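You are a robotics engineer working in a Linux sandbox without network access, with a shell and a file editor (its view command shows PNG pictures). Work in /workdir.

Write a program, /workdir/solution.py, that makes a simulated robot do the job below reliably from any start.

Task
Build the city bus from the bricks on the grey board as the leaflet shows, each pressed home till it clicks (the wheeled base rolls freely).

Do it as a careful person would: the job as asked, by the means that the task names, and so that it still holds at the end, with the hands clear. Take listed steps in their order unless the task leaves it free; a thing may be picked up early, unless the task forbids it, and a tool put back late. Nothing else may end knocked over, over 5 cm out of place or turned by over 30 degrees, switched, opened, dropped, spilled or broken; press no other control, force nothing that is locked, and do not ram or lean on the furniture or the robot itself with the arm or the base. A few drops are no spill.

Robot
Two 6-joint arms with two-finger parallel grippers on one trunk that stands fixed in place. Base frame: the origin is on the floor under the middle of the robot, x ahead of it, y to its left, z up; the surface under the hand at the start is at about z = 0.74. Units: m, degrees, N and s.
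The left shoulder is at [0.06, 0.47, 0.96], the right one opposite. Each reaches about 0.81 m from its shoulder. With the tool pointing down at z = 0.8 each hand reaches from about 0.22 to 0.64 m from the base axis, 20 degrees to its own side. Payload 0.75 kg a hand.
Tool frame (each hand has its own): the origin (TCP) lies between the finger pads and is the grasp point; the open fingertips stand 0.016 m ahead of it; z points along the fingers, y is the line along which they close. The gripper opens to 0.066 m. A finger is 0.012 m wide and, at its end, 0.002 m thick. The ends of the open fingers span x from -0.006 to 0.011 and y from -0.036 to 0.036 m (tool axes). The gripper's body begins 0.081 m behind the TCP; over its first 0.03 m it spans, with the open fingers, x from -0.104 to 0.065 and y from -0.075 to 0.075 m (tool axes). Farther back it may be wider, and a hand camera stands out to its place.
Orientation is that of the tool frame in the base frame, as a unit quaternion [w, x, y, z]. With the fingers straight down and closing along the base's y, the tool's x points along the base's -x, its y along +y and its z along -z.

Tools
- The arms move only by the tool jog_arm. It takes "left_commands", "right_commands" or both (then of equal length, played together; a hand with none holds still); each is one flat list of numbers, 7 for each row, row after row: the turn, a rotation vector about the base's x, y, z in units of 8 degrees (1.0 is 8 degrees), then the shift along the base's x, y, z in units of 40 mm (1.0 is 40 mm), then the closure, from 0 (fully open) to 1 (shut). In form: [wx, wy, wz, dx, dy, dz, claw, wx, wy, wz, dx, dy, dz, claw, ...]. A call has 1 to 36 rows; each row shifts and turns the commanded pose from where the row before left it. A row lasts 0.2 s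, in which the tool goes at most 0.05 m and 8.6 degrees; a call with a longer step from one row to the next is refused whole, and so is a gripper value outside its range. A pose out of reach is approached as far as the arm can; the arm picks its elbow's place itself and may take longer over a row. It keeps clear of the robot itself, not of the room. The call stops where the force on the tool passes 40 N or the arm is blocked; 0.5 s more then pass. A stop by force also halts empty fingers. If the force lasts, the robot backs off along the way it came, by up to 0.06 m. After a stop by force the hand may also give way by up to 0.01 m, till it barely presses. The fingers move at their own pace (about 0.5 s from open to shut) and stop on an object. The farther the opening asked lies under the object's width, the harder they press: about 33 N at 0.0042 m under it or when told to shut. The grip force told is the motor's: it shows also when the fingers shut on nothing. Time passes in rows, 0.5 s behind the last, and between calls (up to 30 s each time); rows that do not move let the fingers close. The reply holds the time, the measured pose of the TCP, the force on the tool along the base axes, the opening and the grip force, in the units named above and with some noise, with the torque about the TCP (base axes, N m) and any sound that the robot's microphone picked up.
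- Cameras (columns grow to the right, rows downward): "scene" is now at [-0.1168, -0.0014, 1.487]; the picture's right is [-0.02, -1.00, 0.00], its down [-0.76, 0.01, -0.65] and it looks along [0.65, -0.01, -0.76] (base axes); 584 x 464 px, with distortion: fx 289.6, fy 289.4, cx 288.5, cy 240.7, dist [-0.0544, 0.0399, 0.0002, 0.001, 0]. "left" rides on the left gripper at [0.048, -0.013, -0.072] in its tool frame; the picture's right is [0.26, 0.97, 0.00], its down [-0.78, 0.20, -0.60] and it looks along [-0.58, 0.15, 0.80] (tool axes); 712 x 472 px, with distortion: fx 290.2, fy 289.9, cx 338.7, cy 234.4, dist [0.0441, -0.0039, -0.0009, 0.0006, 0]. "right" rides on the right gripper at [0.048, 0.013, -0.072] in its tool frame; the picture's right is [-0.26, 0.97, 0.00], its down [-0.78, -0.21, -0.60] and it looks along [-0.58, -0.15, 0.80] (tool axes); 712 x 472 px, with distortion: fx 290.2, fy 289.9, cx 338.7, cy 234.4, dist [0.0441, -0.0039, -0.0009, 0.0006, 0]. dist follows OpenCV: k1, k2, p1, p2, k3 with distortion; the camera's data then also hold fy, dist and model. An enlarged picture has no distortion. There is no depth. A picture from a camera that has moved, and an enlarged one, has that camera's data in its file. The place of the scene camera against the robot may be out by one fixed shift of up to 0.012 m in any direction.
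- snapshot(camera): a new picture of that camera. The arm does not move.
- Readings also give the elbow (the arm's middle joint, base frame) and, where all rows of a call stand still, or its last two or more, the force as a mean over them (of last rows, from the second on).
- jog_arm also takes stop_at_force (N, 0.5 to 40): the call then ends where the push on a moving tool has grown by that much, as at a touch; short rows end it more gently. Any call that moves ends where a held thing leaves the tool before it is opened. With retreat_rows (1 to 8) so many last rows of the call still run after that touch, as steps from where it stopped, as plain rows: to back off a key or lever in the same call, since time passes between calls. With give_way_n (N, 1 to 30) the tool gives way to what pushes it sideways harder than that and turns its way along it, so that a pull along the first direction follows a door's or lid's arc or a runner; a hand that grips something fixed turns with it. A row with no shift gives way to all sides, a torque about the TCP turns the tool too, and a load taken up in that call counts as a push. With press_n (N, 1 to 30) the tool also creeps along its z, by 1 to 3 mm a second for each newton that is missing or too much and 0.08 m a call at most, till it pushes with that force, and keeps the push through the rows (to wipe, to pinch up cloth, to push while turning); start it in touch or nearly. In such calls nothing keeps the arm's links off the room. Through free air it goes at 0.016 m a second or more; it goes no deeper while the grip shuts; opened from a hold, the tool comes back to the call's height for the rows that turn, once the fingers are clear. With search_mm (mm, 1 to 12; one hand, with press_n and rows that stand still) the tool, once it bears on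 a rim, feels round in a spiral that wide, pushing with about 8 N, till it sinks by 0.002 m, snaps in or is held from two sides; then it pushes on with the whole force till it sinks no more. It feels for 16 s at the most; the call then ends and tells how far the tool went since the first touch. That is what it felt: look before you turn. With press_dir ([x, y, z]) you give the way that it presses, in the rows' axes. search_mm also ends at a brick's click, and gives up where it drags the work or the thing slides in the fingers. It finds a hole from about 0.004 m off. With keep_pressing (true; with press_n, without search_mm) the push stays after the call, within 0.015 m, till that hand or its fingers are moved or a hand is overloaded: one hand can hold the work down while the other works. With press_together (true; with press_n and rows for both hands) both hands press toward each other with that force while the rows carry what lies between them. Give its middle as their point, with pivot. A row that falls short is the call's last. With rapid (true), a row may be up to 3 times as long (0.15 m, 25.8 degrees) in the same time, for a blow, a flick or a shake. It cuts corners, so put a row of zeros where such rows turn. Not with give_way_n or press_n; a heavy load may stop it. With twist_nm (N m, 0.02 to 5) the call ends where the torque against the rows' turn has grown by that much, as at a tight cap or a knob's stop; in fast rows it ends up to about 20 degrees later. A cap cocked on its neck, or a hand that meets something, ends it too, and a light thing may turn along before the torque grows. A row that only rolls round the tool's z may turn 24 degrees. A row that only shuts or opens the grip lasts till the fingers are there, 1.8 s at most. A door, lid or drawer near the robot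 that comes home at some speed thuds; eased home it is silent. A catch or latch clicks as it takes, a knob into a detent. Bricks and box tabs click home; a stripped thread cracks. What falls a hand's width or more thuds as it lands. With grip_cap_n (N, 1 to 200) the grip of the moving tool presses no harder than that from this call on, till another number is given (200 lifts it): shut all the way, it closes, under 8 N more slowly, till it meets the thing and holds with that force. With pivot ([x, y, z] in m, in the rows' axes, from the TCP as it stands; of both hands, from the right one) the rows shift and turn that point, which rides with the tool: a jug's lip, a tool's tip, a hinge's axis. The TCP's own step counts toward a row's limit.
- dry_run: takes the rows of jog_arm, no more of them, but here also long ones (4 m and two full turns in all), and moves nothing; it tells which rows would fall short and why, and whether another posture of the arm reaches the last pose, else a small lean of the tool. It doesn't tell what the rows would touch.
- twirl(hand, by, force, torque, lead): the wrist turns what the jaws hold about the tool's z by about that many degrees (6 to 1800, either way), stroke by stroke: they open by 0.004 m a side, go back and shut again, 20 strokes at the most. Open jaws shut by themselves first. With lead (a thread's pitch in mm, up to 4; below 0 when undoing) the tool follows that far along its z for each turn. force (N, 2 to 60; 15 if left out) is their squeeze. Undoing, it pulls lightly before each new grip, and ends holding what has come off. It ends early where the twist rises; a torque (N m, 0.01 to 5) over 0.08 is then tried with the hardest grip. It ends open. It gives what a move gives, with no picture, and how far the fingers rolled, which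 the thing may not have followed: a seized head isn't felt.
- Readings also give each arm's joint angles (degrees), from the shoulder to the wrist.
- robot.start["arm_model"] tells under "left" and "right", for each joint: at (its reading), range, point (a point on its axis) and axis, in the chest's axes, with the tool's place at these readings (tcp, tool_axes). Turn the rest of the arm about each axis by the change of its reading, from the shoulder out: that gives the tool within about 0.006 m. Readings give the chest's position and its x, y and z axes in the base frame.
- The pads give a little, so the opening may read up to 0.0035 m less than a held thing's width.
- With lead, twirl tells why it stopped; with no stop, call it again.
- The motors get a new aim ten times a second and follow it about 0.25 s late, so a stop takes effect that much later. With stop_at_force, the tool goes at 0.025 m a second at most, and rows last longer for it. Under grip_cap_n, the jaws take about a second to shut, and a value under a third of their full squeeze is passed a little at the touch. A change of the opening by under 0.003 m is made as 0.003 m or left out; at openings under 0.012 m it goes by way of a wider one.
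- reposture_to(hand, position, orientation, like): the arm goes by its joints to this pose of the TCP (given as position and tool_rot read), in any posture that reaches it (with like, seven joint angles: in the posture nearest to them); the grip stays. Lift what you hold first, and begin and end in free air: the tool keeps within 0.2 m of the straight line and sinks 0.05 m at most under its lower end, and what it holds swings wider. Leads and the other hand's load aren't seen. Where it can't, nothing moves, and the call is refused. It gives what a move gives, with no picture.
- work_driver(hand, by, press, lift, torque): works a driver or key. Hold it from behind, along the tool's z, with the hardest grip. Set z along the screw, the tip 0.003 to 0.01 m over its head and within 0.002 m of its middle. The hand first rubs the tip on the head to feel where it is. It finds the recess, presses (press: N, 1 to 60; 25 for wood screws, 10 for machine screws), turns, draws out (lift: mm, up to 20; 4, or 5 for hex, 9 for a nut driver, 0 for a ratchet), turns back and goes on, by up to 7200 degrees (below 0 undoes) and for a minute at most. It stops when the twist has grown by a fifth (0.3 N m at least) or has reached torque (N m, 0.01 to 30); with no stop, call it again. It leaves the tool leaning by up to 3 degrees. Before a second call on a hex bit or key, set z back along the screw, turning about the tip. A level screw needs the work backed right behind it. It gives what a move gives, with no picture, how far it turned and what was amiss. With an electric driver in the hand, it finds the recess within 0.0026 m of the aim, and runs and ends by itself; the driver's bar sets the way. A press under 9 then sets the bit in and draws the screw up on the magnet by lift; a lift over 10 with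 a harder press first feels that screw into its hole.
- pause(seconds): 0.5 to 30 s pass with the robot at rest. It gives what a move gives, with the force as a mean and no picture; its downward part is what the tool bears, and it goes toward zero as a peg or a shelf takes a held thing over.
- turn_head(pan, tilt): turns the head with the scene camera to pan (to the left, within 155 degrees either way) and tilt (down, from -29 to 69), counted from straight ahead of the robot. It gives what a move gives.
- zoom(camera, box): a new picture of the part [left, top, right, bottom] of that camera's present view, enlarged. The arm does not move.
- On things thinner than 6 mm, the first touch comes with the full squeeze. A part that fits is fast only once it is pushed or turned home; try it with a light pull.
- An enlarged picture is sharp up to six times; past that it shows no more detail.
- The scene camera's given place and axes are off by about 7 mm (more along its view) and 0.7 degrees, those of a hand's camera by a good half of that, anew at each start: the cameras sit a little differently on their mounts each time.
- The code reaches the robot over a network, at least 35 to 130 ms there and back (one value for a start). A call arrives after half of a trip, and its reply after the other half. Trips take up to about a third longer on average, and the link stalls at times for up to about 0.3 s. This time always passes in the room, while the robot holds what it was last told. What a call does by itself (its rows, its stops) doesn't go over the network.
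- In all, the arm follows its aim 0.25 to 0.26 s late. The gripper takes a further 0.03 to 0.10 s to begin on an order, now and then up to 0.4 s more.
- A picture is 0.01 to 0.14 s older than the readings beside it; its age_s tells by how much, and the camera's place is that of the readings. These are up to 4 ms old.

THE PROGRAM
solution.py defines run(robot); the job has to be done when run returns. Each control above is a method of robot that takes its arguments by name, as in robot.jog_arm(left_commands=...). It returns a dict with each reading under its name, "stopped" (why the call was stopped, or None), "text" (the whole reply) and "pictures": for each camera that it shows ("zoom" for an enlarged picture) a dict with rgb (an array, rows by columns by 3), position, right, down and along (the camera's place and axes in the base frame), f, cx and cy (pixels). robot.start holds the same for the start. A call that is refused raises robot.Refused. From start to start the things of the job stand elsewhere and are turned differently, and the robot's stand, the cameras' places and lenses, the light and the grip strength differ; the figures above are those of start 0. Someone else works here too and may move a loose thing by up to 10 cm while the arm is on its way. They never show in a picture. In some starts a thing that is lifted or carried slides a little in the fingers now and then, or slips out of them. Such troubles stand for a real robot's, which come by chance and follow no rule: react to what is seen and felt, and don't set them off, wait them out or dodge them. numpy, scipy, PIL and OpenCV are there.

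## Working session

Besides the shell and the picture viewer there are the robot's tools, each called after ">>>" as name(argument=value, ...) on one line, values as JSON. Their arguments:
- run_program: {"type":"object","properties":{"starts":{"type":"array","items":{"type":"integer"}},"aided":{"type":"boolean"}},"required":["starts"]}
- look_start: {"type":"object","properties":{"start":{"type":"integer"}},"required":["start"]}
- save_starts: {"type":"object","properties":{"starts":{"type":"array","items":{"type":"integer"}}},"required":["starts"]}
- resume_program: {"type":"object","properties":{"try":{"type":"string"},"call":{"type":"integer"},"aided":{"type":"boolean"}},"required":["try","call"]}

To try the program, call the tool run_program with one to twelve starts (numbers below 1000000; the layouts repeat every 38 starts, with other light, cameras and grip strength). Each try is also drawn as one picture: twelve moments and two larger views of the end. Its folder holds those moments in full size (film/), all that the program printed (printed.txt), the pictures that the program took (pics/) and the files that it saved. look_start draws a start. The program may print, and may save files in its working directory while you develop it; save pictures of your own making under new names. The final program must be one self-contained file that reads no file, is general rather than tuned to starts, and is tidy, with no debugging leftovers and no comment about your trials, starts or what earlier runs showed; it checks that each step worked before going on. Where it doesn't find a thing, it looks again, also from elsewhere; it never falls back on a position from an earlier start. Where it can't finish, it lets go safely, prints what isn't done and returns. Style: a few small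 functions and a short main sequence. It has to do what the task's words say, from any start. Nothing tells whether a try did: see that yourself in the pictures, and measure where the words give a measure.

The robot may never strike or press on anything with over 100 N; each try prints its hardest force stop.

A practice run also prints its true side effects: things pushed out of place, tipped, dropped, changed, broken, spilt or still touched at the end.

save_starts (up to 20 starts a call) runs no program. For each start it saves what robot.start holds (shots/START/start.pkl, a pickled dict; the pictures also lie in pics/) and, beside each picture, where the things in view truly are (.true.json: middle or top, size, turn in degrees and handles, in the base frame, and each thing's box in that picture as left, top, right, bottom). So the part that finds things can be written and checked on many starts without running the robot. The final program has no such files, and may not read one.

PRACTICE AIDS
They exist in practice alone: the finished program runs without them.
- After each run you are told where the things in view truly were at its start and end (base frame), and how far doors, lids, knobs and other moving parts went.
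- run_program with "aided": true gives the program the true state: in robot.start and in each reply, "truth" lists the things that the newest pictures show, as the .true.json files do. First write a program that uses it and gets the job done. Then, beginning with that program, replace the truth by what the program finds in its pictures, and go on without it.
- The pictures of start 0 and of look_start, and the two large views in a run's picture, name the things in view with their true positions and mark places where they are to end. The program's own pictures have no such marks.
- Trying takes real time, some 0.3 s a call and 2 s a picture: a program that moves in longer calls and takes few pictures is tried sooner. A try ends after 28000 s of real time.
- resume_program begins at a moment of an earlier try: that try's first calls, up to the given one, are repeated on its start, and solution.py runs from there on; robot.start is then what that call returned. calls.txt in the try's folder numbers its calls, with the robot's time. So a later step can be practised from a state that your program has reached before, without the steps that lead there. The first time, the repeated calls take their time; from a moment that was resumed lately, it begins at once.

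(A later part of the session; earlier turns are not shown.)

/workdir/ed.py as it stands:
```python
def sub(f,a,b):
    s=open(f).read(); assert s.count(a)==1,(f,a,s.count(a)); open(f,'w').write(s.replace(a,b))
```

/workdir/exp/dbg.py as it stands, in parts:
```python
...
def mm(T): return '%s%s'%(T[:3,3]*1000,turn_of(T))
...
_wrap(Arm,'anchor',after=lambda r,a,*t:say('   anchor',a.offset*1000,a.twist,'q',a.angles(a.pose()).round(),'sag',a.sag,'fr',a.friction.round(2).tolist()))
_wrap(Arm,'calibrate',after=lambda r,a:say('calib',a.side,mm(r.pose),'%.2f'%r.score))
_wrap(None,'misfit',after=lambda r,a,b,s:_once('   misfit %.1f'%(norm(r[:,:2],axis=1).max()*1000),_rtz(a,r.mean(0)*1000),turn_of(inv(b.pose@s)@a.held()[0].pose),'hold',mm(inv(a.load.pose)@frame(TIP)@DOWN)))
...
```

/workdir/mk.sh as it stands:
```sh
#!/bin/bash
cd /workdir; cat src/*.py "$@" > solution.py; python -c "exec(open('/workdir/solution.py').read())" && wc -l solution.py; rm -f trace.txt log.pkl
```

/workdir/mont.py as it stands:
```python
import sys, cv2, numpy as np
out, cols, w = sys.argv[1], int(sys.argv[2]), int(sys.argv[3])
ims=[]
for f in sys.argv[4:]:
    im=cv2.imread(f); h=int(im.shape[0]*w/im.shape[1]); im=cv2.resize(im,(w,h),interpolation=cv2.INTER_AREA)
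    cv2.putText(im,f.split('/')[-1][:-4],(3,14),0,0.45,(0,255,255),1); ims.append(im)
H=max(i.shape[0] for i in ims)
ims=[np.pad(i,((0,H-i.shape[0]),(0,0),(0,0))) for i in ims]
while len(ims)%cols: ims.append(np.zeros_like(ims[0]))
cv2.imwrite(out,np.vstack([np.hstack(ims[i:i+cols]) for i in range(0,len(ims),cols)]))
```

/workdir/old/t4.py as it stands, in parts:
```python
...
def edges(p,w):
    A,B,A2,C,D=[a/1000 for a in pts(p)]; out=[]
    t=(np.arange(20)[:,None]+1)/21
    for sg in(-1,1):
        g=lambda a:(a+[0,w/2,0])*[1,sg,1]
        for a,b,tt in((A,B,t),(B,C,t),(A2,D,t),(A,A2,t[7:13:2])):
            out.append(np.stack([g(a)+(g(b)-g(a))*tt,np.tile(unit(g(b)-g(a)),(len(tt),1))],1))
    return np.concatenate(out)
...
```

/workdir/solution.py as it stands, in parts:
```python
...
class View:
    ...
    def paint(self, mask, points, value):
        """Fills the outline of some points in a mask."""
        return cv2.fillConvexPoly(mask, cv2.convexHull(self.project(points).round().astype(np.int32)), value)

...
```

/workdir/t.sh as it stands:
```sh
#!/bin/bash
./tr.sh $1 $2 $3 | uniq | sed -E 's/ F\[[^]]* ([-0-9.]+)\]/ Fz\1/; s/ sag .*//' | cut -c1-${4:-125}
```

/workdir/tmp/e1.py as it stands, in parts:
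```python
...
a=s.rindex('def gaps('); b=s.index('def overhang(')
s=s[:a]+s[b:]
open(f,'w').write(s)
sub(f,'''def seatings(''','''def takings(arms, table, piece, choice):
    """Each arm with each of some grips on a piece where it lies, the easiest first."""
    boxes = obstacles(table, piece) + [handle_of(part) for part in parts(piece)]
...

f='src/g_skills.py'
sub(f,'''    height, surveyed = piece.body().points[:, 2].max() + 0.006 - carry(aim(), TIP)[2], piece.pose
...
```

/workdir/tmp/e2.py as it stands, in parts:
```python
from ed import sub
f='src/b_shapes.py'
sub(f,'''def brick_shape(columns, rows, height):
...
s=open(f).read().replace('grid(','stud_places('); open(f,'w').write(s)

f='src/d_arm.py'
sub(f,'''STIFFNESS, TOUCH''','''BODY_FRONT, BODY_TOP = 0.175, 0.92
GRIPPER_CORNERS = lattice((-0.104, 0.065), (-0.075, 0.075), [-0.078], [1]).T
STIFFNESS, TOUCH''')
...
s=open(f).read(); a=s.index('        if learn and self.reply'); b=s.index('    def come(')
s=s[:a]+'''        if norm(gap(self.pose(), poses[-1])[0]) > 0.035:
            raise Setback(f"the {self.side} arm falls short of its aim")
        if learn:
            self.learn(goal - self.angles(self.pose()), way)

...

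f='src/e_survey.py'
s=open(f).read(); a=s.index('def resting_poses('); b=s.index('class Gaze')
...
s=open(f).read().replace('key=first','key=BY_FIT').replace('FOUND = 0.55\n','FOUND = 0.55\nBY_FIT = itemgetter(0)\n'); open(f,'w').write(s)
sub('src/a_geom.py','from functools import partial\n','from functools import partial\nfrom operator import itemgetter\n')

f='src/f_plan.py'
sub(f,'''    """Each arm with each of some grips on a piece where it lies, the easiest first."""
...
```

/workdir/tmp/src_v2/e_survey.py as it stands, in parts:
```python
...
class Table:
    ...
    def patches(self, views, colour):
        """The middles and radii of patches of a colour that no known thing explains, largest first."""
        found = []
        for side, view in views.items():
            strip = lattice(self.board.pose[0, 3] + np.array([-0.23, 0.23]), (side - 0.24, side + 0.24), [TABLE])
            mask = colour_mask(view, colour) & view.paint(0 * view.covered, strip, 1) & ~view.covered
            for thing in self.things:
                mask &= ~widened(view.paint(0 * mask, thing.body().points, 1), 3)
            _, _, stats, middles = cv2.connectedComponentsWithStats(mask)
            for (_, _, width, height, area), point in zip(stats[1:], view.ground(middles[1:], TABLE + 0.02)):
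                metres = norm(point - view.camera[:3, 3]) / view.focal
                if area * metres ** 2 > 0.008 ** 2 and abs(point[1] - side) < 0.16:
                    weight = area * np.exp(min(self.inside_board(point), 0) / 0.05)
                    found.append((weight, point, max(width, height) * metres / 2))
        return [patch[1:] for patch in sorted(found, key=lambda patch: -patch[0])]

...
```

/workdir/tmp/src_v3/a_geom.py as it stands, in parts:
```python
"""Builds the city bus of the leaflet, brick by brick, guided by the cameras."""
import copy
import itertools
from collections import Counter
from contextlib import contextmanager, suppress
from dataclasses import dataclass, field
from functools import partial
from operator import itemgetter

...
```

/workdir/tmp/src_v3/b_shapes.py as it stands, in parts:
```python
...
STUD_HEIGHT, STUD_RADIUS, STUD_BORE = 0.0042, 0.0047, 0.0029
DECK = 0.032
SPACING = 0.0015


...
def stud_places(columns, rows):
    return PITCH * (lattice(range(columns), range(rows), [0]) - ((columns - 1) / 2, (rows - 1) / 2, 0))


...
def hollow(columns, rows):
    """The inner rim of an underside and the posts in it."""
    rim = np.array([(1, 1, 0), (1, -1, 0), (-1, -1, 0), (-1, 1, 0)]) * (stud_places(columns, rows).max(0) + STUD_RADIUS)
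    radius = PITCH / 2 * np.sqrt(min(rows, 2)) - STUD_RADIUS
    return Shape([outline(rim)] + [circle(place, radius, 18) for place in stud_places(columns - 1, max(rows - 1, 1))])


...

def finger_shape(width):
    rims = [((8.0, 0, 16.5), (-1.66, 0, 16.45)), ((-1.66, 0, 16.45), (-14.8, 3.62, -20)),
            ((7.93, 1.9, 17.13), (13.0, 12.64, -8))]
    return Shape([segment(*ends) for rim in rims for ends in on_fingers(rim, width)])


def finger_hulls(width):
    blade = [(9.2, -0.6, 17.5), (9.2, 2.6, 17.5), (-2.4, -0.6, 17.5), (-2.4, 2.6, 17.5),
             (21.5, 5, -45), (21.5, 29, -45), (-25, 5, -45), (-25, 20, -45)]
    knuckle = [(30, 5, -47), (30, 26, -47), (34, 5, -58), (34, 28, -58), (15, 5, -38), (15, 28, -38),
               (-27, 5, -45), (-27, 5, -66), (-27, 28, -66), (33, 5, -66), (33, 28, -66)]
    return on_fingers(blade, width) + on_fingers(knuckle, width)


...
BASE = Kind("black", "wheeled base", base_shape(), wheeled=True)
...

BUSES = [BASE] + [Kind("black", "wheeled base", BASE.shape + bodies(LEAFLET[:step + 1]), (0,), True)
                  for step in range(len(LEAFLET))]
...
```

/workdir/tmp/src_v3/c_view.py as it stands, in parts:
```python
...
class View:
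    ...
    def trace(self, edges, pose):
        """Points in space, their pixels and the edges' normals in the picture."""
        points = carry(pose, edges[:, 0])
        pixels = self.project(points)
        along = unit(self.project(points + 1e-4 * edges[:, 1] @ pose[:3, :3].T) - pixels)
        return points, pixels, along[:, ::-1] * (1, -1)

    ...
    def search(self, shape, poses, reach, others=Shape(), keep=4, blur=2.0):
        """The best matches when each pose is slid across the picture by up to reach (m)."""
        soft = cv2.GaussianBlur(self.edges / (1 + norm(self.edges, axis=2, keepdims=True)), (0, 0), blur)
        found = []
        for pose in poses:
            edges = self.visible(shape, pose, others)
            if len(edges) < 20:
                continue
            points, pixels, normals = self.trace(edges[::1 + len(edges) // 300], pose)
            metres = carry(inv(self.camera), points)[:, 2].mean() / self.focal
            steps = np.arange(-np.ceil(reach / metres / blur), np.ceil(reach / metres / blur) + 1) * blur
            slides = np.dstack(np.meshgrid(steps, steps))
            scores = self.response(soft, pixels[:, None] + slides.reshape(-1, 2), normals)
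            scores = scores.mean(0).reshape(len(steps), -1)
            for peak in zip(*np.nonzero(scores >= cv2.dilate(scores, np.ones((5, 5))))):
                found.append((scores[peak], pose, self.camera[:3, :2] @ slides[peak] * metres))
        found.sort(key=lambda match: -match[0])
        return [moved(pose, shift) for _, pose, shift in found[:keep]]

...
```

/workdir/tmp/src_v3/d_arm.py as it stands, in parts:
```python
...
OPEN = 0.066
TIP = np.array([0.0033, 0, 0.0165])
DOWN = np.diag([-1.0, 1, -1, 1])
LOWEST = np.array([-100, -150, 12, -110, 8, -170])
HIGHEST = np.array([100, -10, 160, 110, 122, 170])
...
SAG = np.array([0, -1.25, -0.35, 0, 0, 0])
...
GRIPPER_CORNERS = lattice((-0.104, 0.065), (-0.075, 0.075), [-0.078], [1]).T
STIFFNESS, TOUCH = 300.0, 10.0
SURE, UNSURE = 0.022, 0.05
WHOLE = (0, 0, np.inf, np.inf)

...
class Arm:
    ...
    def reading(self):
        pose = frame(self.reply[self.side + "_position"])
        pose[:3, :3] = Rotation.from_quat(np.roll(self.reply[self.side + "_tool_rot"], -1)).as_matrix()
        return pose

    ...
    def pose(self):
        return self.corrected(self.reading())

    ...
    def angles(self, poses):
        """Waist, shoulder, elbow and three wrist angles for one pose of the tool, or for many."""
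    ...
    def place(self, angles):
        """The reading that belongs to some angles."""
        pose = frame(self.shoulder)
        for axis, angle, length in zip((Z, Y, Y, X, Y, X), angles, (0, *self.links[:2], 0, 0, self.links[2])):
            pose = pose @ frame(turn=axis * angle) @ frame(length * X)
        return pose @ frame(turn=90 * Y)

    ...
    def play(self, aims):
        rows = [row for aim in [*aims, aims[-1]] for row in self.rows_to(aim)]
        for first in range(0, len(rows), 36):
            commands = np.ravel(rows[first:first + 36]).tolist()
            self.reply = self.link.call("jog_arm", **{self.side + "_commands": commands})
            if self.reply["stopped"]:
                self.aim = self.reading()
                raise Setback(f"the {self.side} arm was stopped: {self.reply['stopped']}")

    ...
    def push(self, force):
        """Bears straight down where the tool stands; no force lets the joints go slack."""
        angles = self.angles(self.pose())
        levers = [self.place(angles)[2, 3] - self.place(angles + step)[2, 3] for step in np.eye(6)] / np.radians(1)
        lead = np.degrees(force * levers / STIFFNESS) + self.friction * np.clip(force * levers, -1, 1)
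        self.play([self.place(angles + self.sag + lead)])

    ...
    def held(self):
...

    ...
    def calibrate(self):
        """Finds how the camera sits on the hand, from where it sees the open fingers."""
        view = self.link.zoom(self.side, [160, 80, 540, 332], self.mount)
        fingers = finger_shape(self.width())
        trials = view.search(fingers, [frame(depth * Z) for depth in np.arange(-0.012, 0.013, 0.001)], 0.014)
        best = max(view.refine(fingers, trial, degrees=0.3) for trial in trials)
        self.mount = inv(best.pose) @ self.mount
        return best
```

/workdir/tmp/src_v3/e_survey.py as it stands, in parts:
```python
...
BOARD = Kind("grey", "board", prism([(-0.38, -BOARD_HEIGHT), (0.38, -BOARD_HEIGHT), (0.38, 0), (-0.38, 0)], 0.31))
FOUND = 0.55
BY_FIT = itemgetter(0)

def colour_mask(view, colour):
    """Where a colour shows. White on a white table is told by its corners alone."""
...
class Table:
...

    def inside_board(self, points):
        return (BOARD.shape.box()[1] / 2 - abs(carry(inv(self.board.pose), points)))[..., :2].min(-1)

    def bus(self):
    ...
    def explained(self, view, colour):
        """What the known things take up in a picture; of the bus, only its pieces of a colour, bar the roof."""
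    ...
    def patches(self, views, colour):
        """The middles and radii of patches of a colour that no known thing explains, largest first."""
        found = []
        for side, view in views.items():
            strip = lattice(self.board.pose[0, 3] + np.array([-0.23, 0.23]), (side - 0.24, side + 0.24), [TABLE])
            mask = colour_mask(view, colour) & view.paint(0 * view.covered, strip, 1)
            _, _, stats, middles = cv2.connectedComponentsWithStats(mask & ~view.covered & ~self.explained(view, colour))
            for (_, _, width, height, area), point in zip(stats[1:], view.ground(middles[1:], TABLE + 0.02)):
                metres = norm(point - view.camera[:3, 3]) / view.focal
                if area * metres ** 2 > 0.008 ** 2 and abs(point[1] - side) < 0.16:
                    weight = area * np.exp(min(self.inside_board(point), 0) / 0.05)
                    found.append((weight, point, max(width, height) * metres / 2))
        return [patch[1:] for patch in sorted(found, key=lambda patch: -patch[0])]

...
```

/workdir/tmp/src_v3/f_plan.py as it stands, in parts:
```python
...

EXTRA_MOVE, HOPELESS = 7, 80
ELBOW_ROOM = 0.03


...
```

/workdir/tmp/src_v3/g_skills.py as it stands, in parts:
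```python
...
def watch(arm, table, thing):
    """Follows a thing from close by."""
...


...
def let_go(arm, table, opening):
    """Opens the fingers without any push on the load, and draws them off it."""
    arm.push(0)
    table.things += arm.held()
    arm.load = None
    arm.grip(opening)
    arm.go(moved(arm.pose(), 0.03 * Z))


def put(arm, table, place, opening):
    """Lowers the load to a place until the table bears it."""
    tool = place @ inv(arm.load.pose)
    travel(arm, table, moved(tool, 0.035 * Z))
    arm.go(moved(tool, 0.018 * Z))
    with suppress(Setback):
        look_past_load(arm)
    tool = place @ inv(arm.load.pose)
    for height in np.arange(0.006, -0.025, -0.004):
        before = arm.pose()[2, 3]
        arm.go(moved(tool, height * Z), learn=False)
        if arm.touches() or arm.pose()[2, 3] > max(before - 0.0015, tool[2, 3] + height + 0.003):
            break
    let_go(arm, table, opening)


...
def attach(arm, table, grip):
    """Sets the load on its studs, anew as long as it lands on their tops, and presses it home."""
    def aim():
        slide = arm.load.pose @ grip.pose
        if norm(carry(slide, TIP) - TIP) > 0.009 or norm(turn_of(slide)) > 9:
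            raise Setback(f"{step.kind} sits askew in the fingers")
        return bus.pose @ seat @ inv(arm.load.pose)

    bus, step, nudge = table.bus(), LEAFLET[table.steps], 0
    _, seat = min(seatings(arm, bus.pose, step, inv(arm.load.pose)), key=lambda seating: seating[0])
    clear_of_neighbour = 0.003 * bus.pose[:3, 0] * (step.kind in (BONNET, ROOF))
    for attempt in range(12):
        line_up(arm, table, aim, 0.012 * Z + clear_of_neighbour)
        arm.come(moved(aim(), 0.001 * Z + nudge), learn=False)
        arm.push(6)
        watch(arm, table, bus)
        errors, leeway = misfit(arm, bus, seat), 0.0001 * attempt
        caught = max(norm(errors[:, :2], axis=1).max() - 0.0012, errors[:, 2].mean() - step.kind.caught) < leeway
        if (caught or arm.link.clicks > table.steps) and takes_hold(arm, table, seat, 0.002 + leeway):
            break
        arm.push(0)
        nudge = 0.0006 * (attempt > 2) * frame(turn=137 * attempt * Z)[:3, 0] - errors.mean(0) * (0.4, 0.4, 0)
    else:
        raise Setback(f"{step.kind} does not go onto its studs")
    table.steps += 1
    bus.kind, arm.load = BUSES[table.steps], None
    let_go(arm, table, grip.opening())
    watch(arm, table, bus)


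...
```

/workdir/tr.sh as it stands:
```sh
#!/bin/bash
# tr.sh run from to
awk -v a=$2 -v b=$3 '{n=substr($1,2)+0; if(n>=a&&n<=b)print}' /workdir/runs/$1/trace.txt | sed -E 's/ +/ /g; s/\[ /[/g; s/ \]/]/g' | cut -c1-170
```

```bash
cd /workdir && ls runs/020_start7 runs/020_start7/film; tail -3 runs/020_start7/calls.txt | cut -c1-200; ./t.sh 020_start7 80 130 130 | grep -v "fit blue"; ./t.sh 020_start17 556 589 100 | grep -E "MOVE|GO|SETB"
```

```text
runs/020_start7:
calls.txt
film
film.png
log.pkl
pics
printed.txt
solution.py
trace.txt

runs/020_start7/film:
00_0s.png
01_56s.png
02_104s.png
03_157s.png
04_223s.png
05_316s.png
06_445s.png
07_619s.png
08_858s.png
09_1008s.png
10_1186s.png
11_1334s.png
698 1333.8 s zoom
699 1334.0 s zoom
700 1334.2 s zoom
[80] fit black 0.76/224 [-1.4 -0. 0.6][0.1 -0.1 -0.3]
[81] go [0.2 -0. 1.6] [-0.1 0. -0.1] Fz4.3 w14.4
[82] fit black 0.76/237 [0.6 -0.1 0.][-0.1 -0.2 0.1]
[83] GO [0. 0.3 3.] [-0.1 -0.5 0.1] Fz9.9 w14.4
[84] push 6 [-0.3 -0.1 0.] Fz11.6 w14.4
[85] fit black 0.76/252 [-0. -0. -0.3][-0. 0.3 -0.1]
[85] misfit 0.5 [-0.3 0. 4.3] [-1.5 -0.2 0.2] hold [-0.5 0.4 8.1][1.2 -0.6 0.3]
[85] press
[86] push 12 [-0.2 -0.4 0.] Fz16.4 w14.4
[87] push 17 [-0.3 -1.1 -0.2] Fz18.1 w14.4
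[88] push 22 [-0.1 -0.2 -0.1] Fz23.7 w14.4
[89] push 26 [0. -0.2 -0.1] Fz27.6 w14.4
[90] push 30 [-0.2 -0.1 -0.1] Fz33.1 w14.4
[91] push 33 [-0.1 -0.4 -0.1] Fz33.8 w14.4
[92] !! jog_arm stopped in row 2 (right hand): the force on the tool passed its limit at 42 N (the readings are from after the sto
[92] SETBACK the right arm was stopped: stopped in row 2 (right hand): the force on the tool passed its limit at 42 N (the reading
[93] fit black 0.75/253 [-2.3 0. -0.2][-0.1 0.1 -0.1]
[93] misfit 1.0 [-0.5 0. 4.2] [-3.1 0.1 0.4] hold [-0.6 0.4 7.7][2.2 -0.3 0.2]
[94] push 0 [1.5 -1. 0.6] Fz-6.3 w14.4
[95] GO [5.3 -0.8 9.1] [-0.2 -1.4 -0.1] Fz-8.3 w14.4
[96] fit black 0.76/231 [-0.2 0.2 -0.5][0.3 0.1 0.1]
[96] misfit 7.4 [6.9 -1.8 22.3] [-5. 0.1 0.2] hold [-0.5 0.3 7.6][2. -0.3 0.2]
[97] push 0 [1.4 -0.6 1.5] Fz-6. w14.4
[98] GO [5.3 -1.4 9.] [0.1 -1.4 -0.] Fz-7. w14.4
[99] fit black 0.68/124 [3.3 -0.3 0.6][-0.3 -0.6 0.5]
[99] anchor [-6.7 15. -1.6] [-4.6 -1.4 -3.] q [17. -40. 58. 5. 75. -92.]
[100] go [4.5 -1. 10.] [-0.3 -1.6 0.2] Fz4.9 w14.4
[101] fit black 0.74/218 [-1.8 0.9 0.2][0.2 -0. -0.2]
[102] go [1.1 -1.7 4.2] [-0.1 -0.5 -0.2] Fz3.7 w14.4
[103] fit black 0.75/229 [0.5 -0.6 0.5][-0.2 -0.3 -0.1]
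[104] go [-0.4 -0.2 -0.3] [-0.1 -0.2 0.2] Fz4.8 w14.4
[105] fit black 0.73/219 [-0.2 0. 0.1][-0. -0. 0.]
[106] GO [0.3 0.6 2.4] [-0.1 -0. -0.] Fz7.1 w14.4
[107] push 6 [0. 0.1 -0.3] Fz10.9 w14.4
[108] fit black 0.74/242 [0.8 0. -0.][-0.1 0.1 0.3]
[108] misfit 0.8 [0.6 -0.2 3.1] [-0.7 0. -0.1] hold [-0.6 0.6 7.7][2.7 -0.3 0.3]
[108] press
[109] push 12 [0.3 -0.3 -0.4] Fz17.9 w14.4
[110] push 17 [-0.1 -0.3 -0.1] Fz18.5 w14.4
[111] !! jog_arm None click
[111] push 22 [-0.3 -1.5 -2.7] Fz21.5 w14.4
[111] let_go
[112] push 0 [0. 0.3 -0.1] Fz-3. w14.4
[113] grip 30 Fz-1.8 w29.5 0.1
[114] go [1.4 -0.3 1.] [-0. 0. 0.2] Fz-6.9 w29.5
[115] fit black 0.73/486 [-1.1 0.2 -0.1][0.4 -0.1 0.2]
[115] withdraw
[116] GO [2.7 1.1 10.8] [-1.6 0.1 0.2] Fz0.2 w29.5
[122] fit black 0.73/630 [15. -1.5 -1.7][-0.1 0. -0.]
[122] fit black 0.73/630 [-16.8 -1.1 -1.3][-0.1 0. -0.]
[122] fit black 0.73/635 [-0.1 -0.1 -0.1][-0. 0. -0.]
[122] survey missing [] clicks 1 steps 1
[122] MOVE step 1 left the blue 1x8 brick cost 21 at [349.8 256.8 746.][-0. -0. 91.] to [354.8 21.1 746.][0. -0. 89.6] w16 bother 
[122] pick
[123] GO [-5.2 -0.6 -2.5] [0. 0.2 0.5] Fz2.1 w30.0
[124] anchor [-0.2 14.7 1.4] [-0.1 0. 2.] q [-37. -66. 105. 0. 52. 52.]
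[125] go [0.5 0.1 0.5] [0.2 -0.3 0.1] Fz4.3 w30.0
[127] GO [1.1 0.2 0.6] [-0.1 -0.2 -0.] Fz4.9 w30.0
[129] grip 0 Fz4.7 w14.4 33.1
[129] anchor [-1.2 15.3 0.2] [-0.1 -0.4 1.9] q [-39. -53. 104. 1. 39. 51.]
[130] go [1.2 -0.1 3.6] [0.1 -0.4 -0.1] Fz-7.4 w14.4
[559] GO [4.9 1.3 5.] [-0.1 -0.5 0.4] Fz8.2 w65.9
[569] GO [4.5 0.8 5.2] [-0.1 -0.4 0.4] Fz10.1 w65.9
[577] GO [4.8 1. 5.1] [-0.2 -0.6 0.2] Fz9.9 w65.9
[587] GO [4.3 0.9 5.] [-0.2 -0.4 0.5] Fz10.2 w65.9
[588] SETBACK the fingers do not get round the red 4x4 plate
[589] GO [-0.7 -0.6 5.8] [-0.3 -1. -0.] Fz-0.9 w65.9
```

View /workdir/runs/020_start7/film.png

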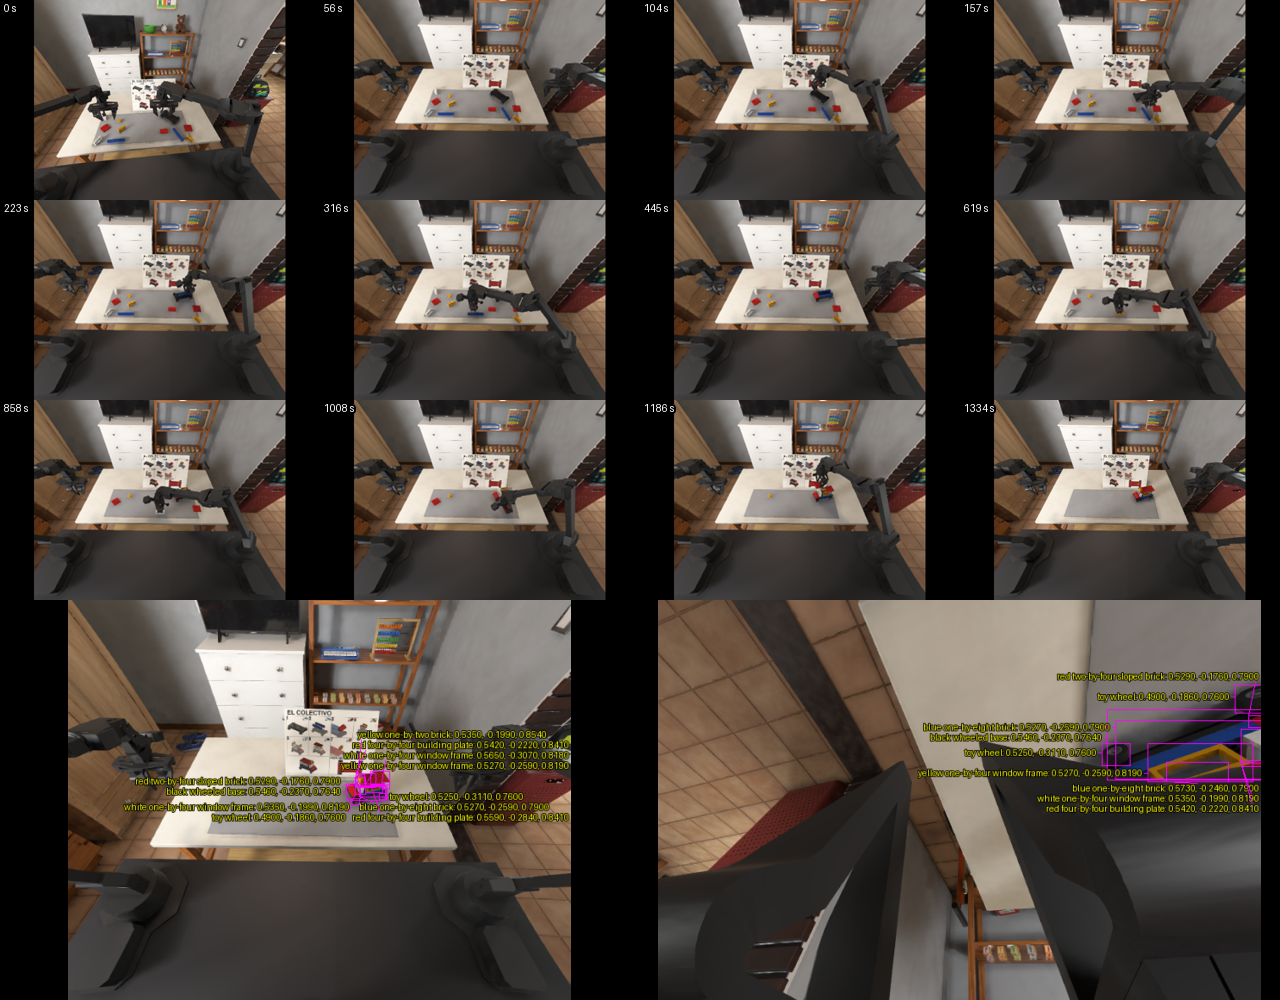

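```bash
cd /workdir && grep -m1 "passed its limit" runs/020_start7/trace.txt | cut -c1-420; for r in runs/01[5689]_* runs/020_*; do grep -H "!!.*stopped" $r/trace.txt | while IFS= read -r l; do n=$(echo "$l" | sed -E 's/.*txt:\[([0-9]+)\].*/\1/'); echo "${r#runs/} $n $(echo $l | grep -oE 'left the tool|limit at [0-9]+|blocked') $(echo $l | grep -oE 'backed[^;]*|gave way[^;]*'): $(./t.sh ${r#runs/} $((n+1)) $((n+6)) | grep -iE ' go ' | head -2 | cut -c1-48 | tr '\n' ' ')"; done; done; ./t.sh 020_start17 527 572 150 | grep -vE "fit black" | tail -42
```

```text
[92]    !! jog_arm stopped in row 2 (right hand): the force on the tool passed its limit at 42 N (the readings are from after the stop); the commanded pose is now the measured one None
015_start10 454 left the tool : [457] go [3.1 0.2 9.1] [0.4 -1. 0.1] Fz-5.4 w16. [458] GO [2.8 0.8 11.9] [1.2 -0.6 -0.4] Fz-0.1 w 
015_start10 602 left the tool : [605] go [3.2 -0.3 11.3] [0. -1.5 0.] Fz-7.8 w16 [606] GO [2. 2.1 11.6] [0.9 -1.2 -0.1] Fz0.9 w16 
015_start12 545 left the tool : [548] go [3.8 0.2 4.8] [0.1 -0.8 0.] Fz-6.4 w16. [549] GO [3.8 1.7 12.3] [-1.1 -1.1 0.2] Fz0.7 w1 
015_start12 604 left the tool : [607] go [2.3 0.5 10.7] [-0.1 -1.4 0.2] Fz-6.8 w [608] GO [1. 3.4 12.4] [-0.9 -1.8 0.4] Fz1.3 w16 
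015_start18 333 limit at 40 : [336] go [4.5 0. 6.6] [0.1 -1.3 0.1] Fz-7.4 w0.0 [337] GO [4.6 1.2 9.2] [0.4 -1.2 0.1] Fz3.8 w26. 
015_start18 398 limit at 42 : [401] go [3. -0.5 5.8] [-0. -0.7 0.2] Fz-6.2 w0. [402] GO [5.1 -1.3 8.2] [0.3 -1.1 0.1] Fz4. w26. 
015_start18 420 limit at 41 : [423] go [0.4 -1.1 -0.1] [-0.1 0.1 -0.1] Fz-7.4  [426] go [0.9 -1. -1.] [-0.2 -0.4 0.] Fz-6.8 w16 
015_start19 492 left the tool : [495] go [1.9 0.7 8.6] [0.1 -1. 0.4] Fz-5.9 w15. [496] GO [3. 2.2 11.] [1. -0.4 -0.5] Fz1.7 w15.9 
015_start6 560 limit at 40 : [563] go [4.7 -0.2 10.1] [-0. -1.5 0.1] Fz-7.1 w [565] GO [1.7 1.3 10.9] [-1.4 -0.1 0.2] Fz1.1 w6 
016_start0 65 left the tool : [68] go [3.2 0.6 7.2] [0.2 -1.3 -0.1] Fz-7.4 w16 [69] GO [3.4 1.2 10.3] [0.3 -0.9 0.1] Fz0.2 w16. 
016_start0 567 limit at 41 : [570] go [3.8 0.4 10.] [0. -1.2 -0.3] Fz-5.7 w66 [572] GO [0.2 1.7 8.2] [1.3 0.4 -0.1] Fz-1.8 w66 
016_start12 96 left the tool : [99] go [2.1 -1.1 6.1] [-0.6 -0.8 -0.] Fz-8.4 w1 [100] GO [2.5 -2.3 3.6] [0.7 -0.1 0.3] Fz-6.7 w1 
016_start19 464 limit at 41 : [468] go [3.6 0.4 6.7] [-0. -1. 0.1] Fz-6.9 w66. [470] GO [0.7 0.5 8.3] [-1.2 -0.3 -0.3] Fz0.4 w6 
016_start19 652 limit at 46 : 
016_start19 653 limit at 49 : 
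016_start19 654 limit at 46 : 
016_start19 665 limit at 51 : [666] GO [-28.1 -73.4 -237.4] [60.1 25.8 -105.1] 
016_start19 678 limit at 50 : [681] GO [-33.7 -71.1 -239.4] [57.2 26.5 -113.5] 
016_start19 679 limit at 52 : [681] GO [-33.7 -71.1 -239.4] [57.2 26.5 -113.5] 
016_start19 680 limit at 80 : [681] GO [-33.7 -71.1 -239.4] [57.2 26.5 -113.5] 
019_start13 245 limit at 45 : [248] go [1.5 1.1 5.5] [0.1 -0.5 -0.3] Fz-7.6 w6 [249] GO [-1.9 2.1 0.9] [0.2 -0.1 -0.3] Fz-6.3 w 
019_start15 197 limit at 41 : [200] go [5.5 -0.7 8.7] [-0.1 -1.5 0.1] Fz-6.6 w [203] go [2.5 -0. 2.1] [0. -0.4 0.2] Fz-6.9 w16. 
019_start4 440 left the tool : [443] go [4.5 -0. 6.3] [-0.1 -0.9 -0.2] Fz-8.2 w [444] GO [1.2 2.6 3.8] [-0.7 -0.2 -0.] Fz-5. w16 
020_start7 92 limit at 42 : [95] GO [5.3 -0.8 9.1] [-0.2 -1.4 -0.1] Fz-8.3 w [98] GO [5.3 -1.4 9.] [0.1 -1.4 -0.] Fz-7. w14.4 
020_start7 497 left the tool : [500] go [3.5 0.1 5.9] [0.1 -1. 0.3] Fz-6.1 w16. [501] GO [1.6 0.2 5.9] [0.8 -1.1 -0.1] Fz1. w16. 
020_start7 589 left the tool : [592] go [2.7 -0.8 7.5] [-0.1 -0.6 -0.2] Fz-7.3  [593] GO [-2.2 -3.6 11.8] [0.8 -0.7 -0.1] Fz-5.7 
[531] go [1.6 0.6 1.1] [-0. -0. -0.1] Fz4.4 w65.9
[532] fit red 0.79/312 [0.4 -0.3 0.3][0.8 0.2 0.1]
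[533] go [1.8 1.2 0.7] [0.1 -0.4 -0.3] Fz4.6 w65.9
[534] fit red 0.79/311 [-0. 0.1 0.2][-0. -0.1 -0.]
[535] go [3.2 1.6 0.9] [0.3 -0.6 -0.3] Fz4. w65.9
[536] fit red 0.79/312 [0.3 -0. -0.1][0.1 0.1 -0.1]
[537] go [2.2 0.7 1.] [0.1 -0.1 0.2] Fz3.4 w65.9
[538] fit red 0.79/316 [-0.2 0.3 0.2][-0. -0. 0.1]
[539] GO [3.4 0.7 5.2] [-0. -0.5 0.2] Fz8.3 w65.9
[540] fit red 0.80/317 [0.6 -0.2 -0.2][0.1 0.2 -0.1]
[541] go [1.8 -0.5 1.] [0.1 -0.1 -0.2] Fz3.5 w65.9
[542] fit red 0.79/311 [-0.7 0. -0.][-0.1 -0.2 0.]
[543] go [2.1 0.6 1.1] [-0. -0.3 -0.1] Fz4.1 w65.9
[544] fit red 0.79/310 [-0.1 -0.1 -0.][-0.1 -0.1 0.]
[545] go [3.4 0.2 1.] [0.1 -0.6 -0.] Fz4.4 w65.9
[546] fit red 0.79/316 [-0. -0.1 0.3][0.1 0. 0.1]
[547] go [4.2 1. 2.7] [0.4 -0.8 -0.2] Fz3.5 w65.9
[548] fit red 0.80/317 [0.2 0.2 -0.1][-0. 0. -0.1]
[549] GO [3. 0.8 4.9] [-0.2 -0.3 0.5] Fz9. w65.9
[550] fit red 0.80/320 [0.1 0.2 -0.3][0.2 0.1 0.]
[551] go [1.6 0.4 0.7] [-0. -0.4 -0.] Fz4.6 w65.9
[552] fit red 0.79/313 [0.1 -0.2 0.1][-0.3 -0.1 0.]
[553] go [4. 0.4 1.7] [0. -0.3 0.2] Fz4.5 w65.9
[554] fit red 0.79/316 [0.1 0.1 0.3][-0. 0. -0.1]
[555] go [2. 0.5 0.9] [-0.1 -0.3 -0.] Fz5.2 w65.9
[556] fit red 0.79/313 [0.1 0. -0.1][0.1 -0.1 0.1]
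[557] go [2.2 1.1 1.5] [0.3 -0.3 -0.1] Fz4.1 w65.9
[558] fit red 0.79/314 [-0.1 -0.1 -0.1][0. 0.2 -0.1]
[559] GO [4.9 1.3 5.] [-0.1 -0.5 0.4] Fz8.2 w65.9
[560] fit red 0.81/321 [1.5 -0.5 -0.2][0.1 0.1 0.2]
[561] go [2.9 0.7 1.9] [-0.2 -0.1 0.2] Fz4.1 w65.9
[562] fit red 0.79/314 [-0.1 0.2 0.3][-0.1 -0.2 -0.]
[563] go [5.7 1.7 2.5] [0.3 -1.4 -0.1] Fz4.5 w65.9
[564] fit red 0.79/309 [0. -0. 0.][0.1 0. 0.1]
[565] go [1.4 0.5 1.9] [-0.2 0. 0.2] Fz3.8 w65.9
[566] fit red 0.79/315 [-0. -0.1 -0.][-0.1 -0. 0.]
[567] go [2.1 0.3 0.5] [0.1 -0.1 0.2] Fz4. w65.9
[568] fit red 0.79/314 [-0.1 0. 0.1][0. -0. -0.]
[569] GO [4.5 0.8 5.2] [-0.1 -0.4 0.4] Fz10.1 w65.9
[570] fit red 0.80/318 [1.8 -0.1 -0.2][0.2 0.3 0.1]
[571] go [1.7 1.5 0.2] [0.1 -0.2 -0.1] Fz5. w65.9
[572] fit red 0.79/315 [-0.4 -0.3 0.][0.1 -0.3 0.1]
```

```bash
cd /workdir && grep -E "MOVE|anchor" runs/020_start17/trace.txt | sed -E 's/ +/ /g; s/ cost.*//; s/anchor.* q/q/' | grep -A2 "left" | cut -c1-140 | tail -22; python - <<'E'
import re,glob,numpy as np
np.set_printoptions(precision=2,suppress=True,linewidth=200)
for r in sorted(glob.glob('/workdir/runs/01[89]_*')+glob.glob('/workdir/runs/02*')):
    S={'left':[],'right':[]}
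    for l in open(r+'/trace.txt'):
        if m:=re.search(r'MOVE step \d+ (\w+)',l): side=m[1]
        if m:=re.search(r'sag \[(.*?)\]',l): S[side].append(np.array(m[1].split(),float)-[0,-1.25,-.35,0,0,0])
    print(r[14:],*[(s[0],np.array(v).flat[abs(np.array(v)).argmax()].round(2).item(),int(abs(np.array(v)).argmax()%6)) for s,v in S.items() if v],end=' | ')
E
```

```text
--
[314] MOVE step 4 left the yellow window
[316] q [-29. -45. 65. 1. 58. -11.] sag [ 0. -1.4 -0.5 -0.2 0.2 0.3] fr [0.14, 0.94, 0.31, 0.12, 0.29, 0.06]
[323] q [-29. -35. 65. 1. 49. -11.] sag [ 0. -1.4 -0.4 -0.1 0.1 0.2] fr [0.14, 0.92, 0.38, 0.16, 0.27, 0.05]
--
[375] MOVE step 5 left the white window
[377] q [-20. -53. 79. -4. 52. 16.] sag [ 0. -1.2 -1. -0. 0.3 0.2] fr [0.14, 0.79, 0.43, 0.19, 0.29, 0.07]
[384] q [-20. -44. 81. -5. 41. 17.] sag [ 0. -1.2 -0.4 -0. -0.1 0. ] fr [0.14, 0.79, 0.43, 0.19, 0.29, 0.05]
--
[432] MOVE step 6 left the white window
[434] q [ -2. -63. 97. -1. 65. 2.] sag [ 0. -1.4 -0.6 0. 0.1 -0.1] fr [0.14, 0.91, 0.27, 0.19, 0.15, 0.1]
[441] q [ -1. -54. 102. -1. 50. 2.] sag [ 0. -1.3 -0.3 0.1 -0.1 -0.1] fr [0.15, 0.93, 0.4, 0.22, 0.23, 0.08]
--
[528] MOVE step 8 left the red 4x4 plate
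[530] q [ 16. -48. 87. -36. 61. -58.] sag [ 0. -1.1 -0.6 0. 0.2 -0.1] fr [0.15, 0.83, 0.43, 0.22, 0.29, 0.11]
[596] MOVE step 8 left the red 4x4 plate
[598] q [-18. -43. 76. 29. 69. 52.] sag [-0. -1.2 -0.6 -0.2 -0.1 0.1] fr [0.16, 0.8, 0.43, 0.15, 0.25, 0.14]
[607] q [-15. -36. 81. 31. 59. 50.] sag [-0. -1.2 -0.5 0.1 0.1 -0. ] fr [0.17, 0.79, 0.43, 0.26, 0.15, 0.17]
--
[664] MOVE step 9 left the yellow 1x2 brick
[666] q [ -5. -43. 67. -11. 57. 49.] sag [-0. -1.4 -0.6 -0.3 -0.1 0.2] fr [0.17, 0.77, 0.28, 0.25, 0.29, 0.17]
[675] q [ -6. -33. 65. -10. 50. 48.] sag [ 0. -1.3 -0.5 -0.2 0.1 0. ] fr [0.15, 0.82, 0.33, 0.26, 0.19, 0.11]
018_start1 ('r', 0.05, 1) | 018_start12 ('l', 0.45, 2) ('r', 0.5, 5) | 018_start19 ('l', -0.3, 4) ('r', -0.45, 2) | 018_start3 ('l', -0.3, 5) ('r', 0.8, 5) | 018_start5 ('l', -0.2, 3) ('r', 0.3, 3) | 018_start7 ('l', 0.5, 5) ('r', 0.8, 5) | 019_start1 ('l', -0.35, 2) ('r', 0.2, 5) | 019_start13 ('l', 0.1, 3) ('r', 0.85, 1) | 019_start14 ('l', 0.55, 2) ('r', 0.65, 1) | 019_start15 ('l', -0.25, 2) ('r', 0.75, 2) | 019_start4 ('l', -0.4, 4) ('r', 0.75, 1) | 019_start9 ('l', -0.45, 2) ('r', 0.65, 1) | 020_start1 ('l', -0.75, 2) ('r', -0.75, 2) | 020_start13 ('l', -0.4, 4) ('r', 0.75, 1) | 020_start16 ('l', -0.6, 4) ('r', 0.75, 1) | 020_start17 ('l', -0.65, 2) ('r', 0.45, 1) | 020_start3 ('l', -0.45, 2) ('r', 0.65, 1) | 020_start5 ('l', -0.3, 4) ('r', 0.55, 1) | 020_start7 ('l', 0.45, 1) ('r', 0.85, 1) | 
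```

```bash
cd /workdir && python - <<'E'
from ed import sub
sub('src/d_arm.py','''                self.aim = self.reading()
''','''                self.aim = self.place(self.angles(self.pose()) + 0.7 * SAG)
''')
sub('src/c_view.py','''            steps = np.arange(-np.ceil(reach / metres / blur), np.ceil(reach / metres / blur) + 1) * blur
''','''            count = np.clip(np.ceil(reach / metres / blur), 1, 85)
            steps = np.arange(-count, count + 1) * blur
''')
sub('src/g_skills.py','''    arm.push(0)
    table.things += arm.held()''','''    with suppress(Setback):
        arm.push(0)
    table.things += arm.held()''')
sub('src/g_skills.py','''        arm.push(6)
        watch(arm, table, bus)
''','''        arm.push(6)
        if arm.link.clicks > table.steps:
            break
        watch(arm, table, bus)
''')
sub('src/g_skills.py','''        if (caught or arm.link.clicks > table.steps) and takes_hold''','''        if caught and takes_hold''')
E
ls runs | head -8; ls runs/001*/pics runs/002*/pics | head -50; ls pics | head
```

```text
002_start0
003_start0
004_start0
005_start0
006_start0
007_start9
008_start0
008_start3
runs/002_start0/pics:
000_left.json
000_left.png
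000_right.json
000_right.png
000_scene.json
000_scene.png
001_zoom.json
001_zoom.png
002_zoom.json
002_zoom.png
003_zoom.json
003_zoom.png
004_zoom.json
004_zoom.png
005_zoom.json
005_zoom.png
006_zoom.json
006_zoom.png
007_zoom.json
007_zoom.pngls: cannot access 'runs/001*/pics': No such file or directory
```

```bash
cd /workdir; grep -n "0.7 \* SAG\|1, 85" src/*.py; python mont.py tmp/a.png 3 520 runs/002_start0/pics/00[1-5]_zoom.png $(ls runs/020_start16/pics/*_zoom.png | tail -1)
```

```text
src/c_view.py:160:            count = np.clip(np.ceil(reach / metres / blur), 1, 85)
src/d_arm.py:127:                self.aim = self.place(self.angles(self.pose()) + 0.7 * SAG)
```

View /workdir/tmp/a.png

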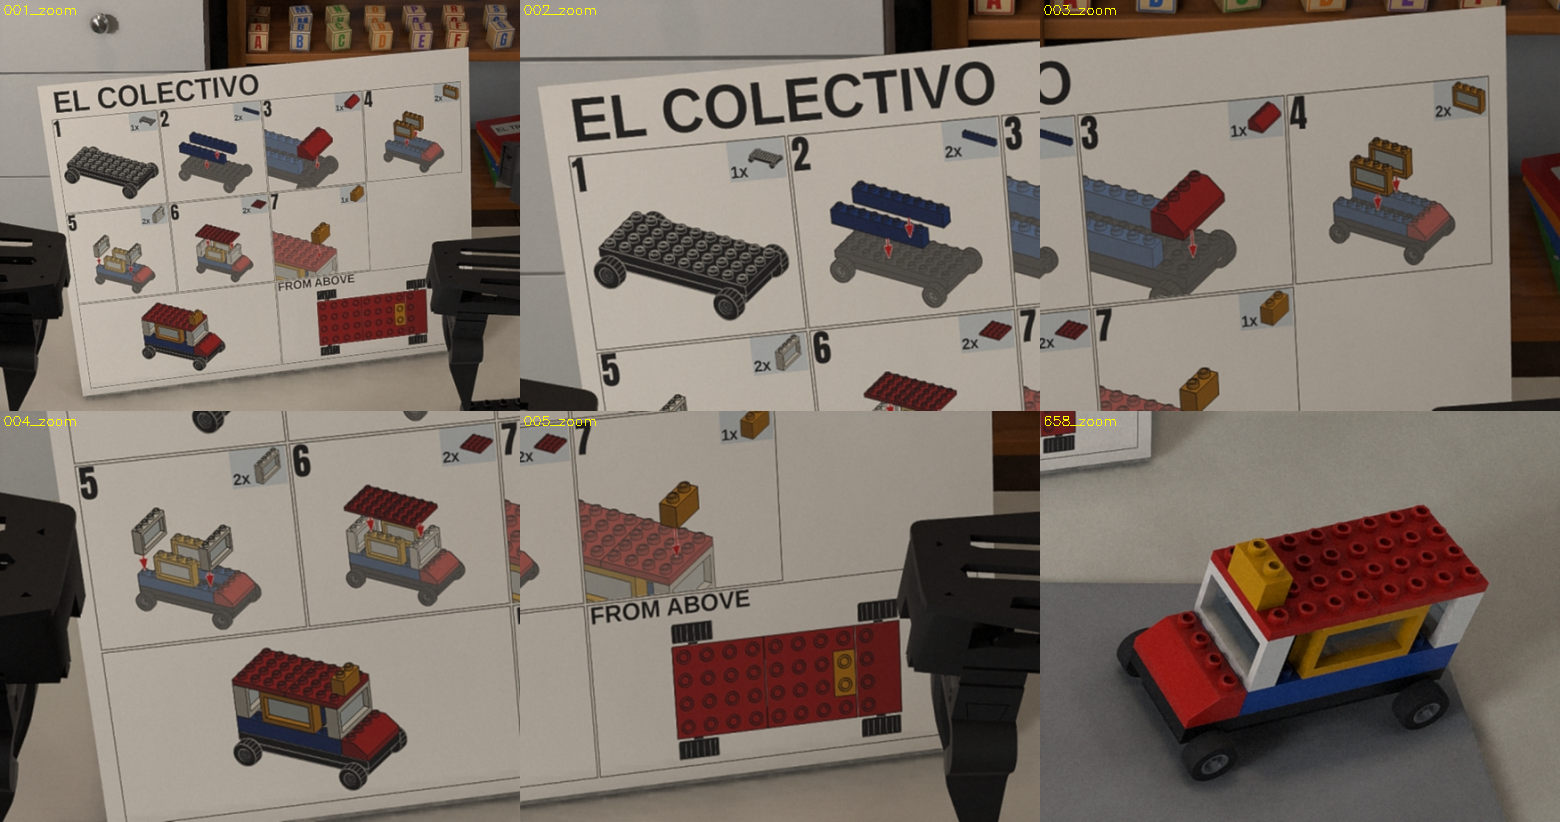

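```bash
cd /workdir && grep -h "calib" runs/01[5689]_*/trace.txt runs/020_*/trace.txt | awk '{print $NF}' | sort | head -5 | tr '\n' ' '; python - <<'E'
from ed import sub
sub('src/a_geom.py','''"""Builds the city bus of the leaflet, brick by brick, guided by the cameras."""
''','''"""Builds the city bus of the leaflet, brick by brick, guided by the cameras.

Before every move the head's camera finds the pieces by fitting their edges. The right hand builds; the left one
brings over what lies out of its reach, and either stands up a piece that lies on its side. A hand's own camera
steers it onto a piece and the piece onto its studs, where it is pressed until the click is heard.
Lengths are in m, angles in degrees, forces in N; poses are 4x4 matrices.
"""
''')
f='src/b_shapes.py'
sub(f,'''DECK = 0.032
SPACING = 0.0015
''','''DECK = 0.032  # top of the wheeled base, without its studs
SPACING = 0.0015  # between the samples of an edge
''')
sub(f,'''    rim = np.array([(1, 1, 0), (1, -1, 0), (-1, -1, 0), (-1, 1, 0)]) * (stud_places(columns, rows).max(0) + STUD_RADIUS)
''','''    rim = (stud_places(columns, rows).max(0) + STUD_RADIUS) * [(1, 1, 0), (1, -1, 0), (-1, -1, 0), (-1, 1, 0)]
''')
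sub(f,'''def finger_shape(width):
''','''def finger_shape(width):
    """The edges of the fingers that the hand's camera sees."""
''')
sub(f,'''def finger_hulls(width):
''','''def finger_hulls(width):
    """Corners of convex bodies round the two blades and the two knuckles."""
''')
sub(f,'''BUSES = [BASE] +''','''# The bus as it stands after no step, one step, two steps and so on.
BUSES = [BASE] +''')
f='src/d_arm.py'
sub(f,'''TIP = np.array([0.0033, 0, 0.0165])
DOWN = np.diag([-1.0, 1, -1, 1])
LOWEST =''','''TIP = np.array([0.0033, 0, 0.0165])  # between the fingertips, in the tool's frame
DOWN = np.diag([-1.0, 1, -1, 1])
# By joint, from waist to wrist: its range, its pace, and the lead that it needs against weight and friction.
LOWEST =''')
sub(f,'''STIFFNESS, TOUCH = 300.0, 10.0
SURE, UNSURE = 0.022, 0.05
''','''STIFFNESS = 300.0  # of a joint, N m per radian
TOUCH = 10.0  # more upward force than friction alone makes
SURE, UNSURE = 0.022, 0.05  # how far off a hand's pose may be, with and without a recent sighting
''')
sub(f,'''        self.mount = inv(best.pose) @ self.mount
        return best
''','''        self.mount = inv(best.pose) @ self.mount
''')
sub('exp/dbg.py',"mm(r.pose),'%.2f'%r.score))","mm(a.mount)))")
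f='src/e_survey.py'
sub(f,'''FOUND = 0.55
''','''FOUND = 0.55  # the score from which a fit counts
''')
sub(f,'''            mask = colour_mask(view, colour) & view.paint(0 * view.covered, strip, 1)
            _, _, stats, middles = cv2.connectedComponentsWithStats(mask & ~view.covered & ~self.explained(view, colour))
''','''            mask = colour_mask(view, colour) & view.paint(0 * view.covered, strip, 1) & ~view.covered
            _, _, stats, middles = cv2.connectedComponentsWithStats(mask & ~self.explained(view, colour))
''')
sub(f,'''    def inside_board(self, points):
''','''    def inside_board(self, points):
        """How far within the board's edge some points lie."""
''')
sub('src/f_plan.py','''EXTRA_MOVE, HOPELESS = 7, 80
ELBOW_ROOM = 0.03
''','''EXTRA_MOVE, HOPELESS = 7, 80  # costs, on the scale of an arm's strain
ELBOW_ROOM = 0.03  # to be kept free round the bus
''')
E
./mk.sh; awk 'length>120{print FILENAME":"FNR}' solution.py; python -m pyflakes solution.py 2>&1 | head -3; python - <<'E'
import ast,re
s=open('/workdir/solution.py').read(); t=ast.parse(s)
names=[n.name for n in ast.walk(t) if isinstance(n,(ast.FunctionDef,ast.ClassDef))]+[x.id for n in t.body if isinstance(n,ast.Assign) for x in ast.walk(n.targets[0]) if isinstance(x,ast.Name)]+[a.asname or a.name for n in t.body if isinstance(n,(ast.Import,ast.ImportFrom)) for a in n.names]
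print('unused',[n for n in names if len(re.findall(r'\b'+n+r'\b',s))<2])
print(sorted([(n.end_lineno-n.lineno+1,n.name) for n in ast.walk(t) if isinstance(n,ast.FunctionDef)])[-8:], len(re.findall(r'\n{4,}',s)), repr(s[-30:]))
E
```

```text
0.83 0.84 0.84 0.84 0.84 1441 solution.py
python3.13: No module named pyflakes
unused ['run', '__add__', '__str__']
[(16, 'takes_hold'), (16, 'tamp'), (17, 'build'), (17, 'find'), (19, 'search'), (20, 'survey'), (27, 'pick'), (30, 'attach')] 0 'setback}.")\n    report(table)\n'
```

```bash
cd /workdir && cp solution.py tmp/final_v1.py
```

```text
(no output)
```

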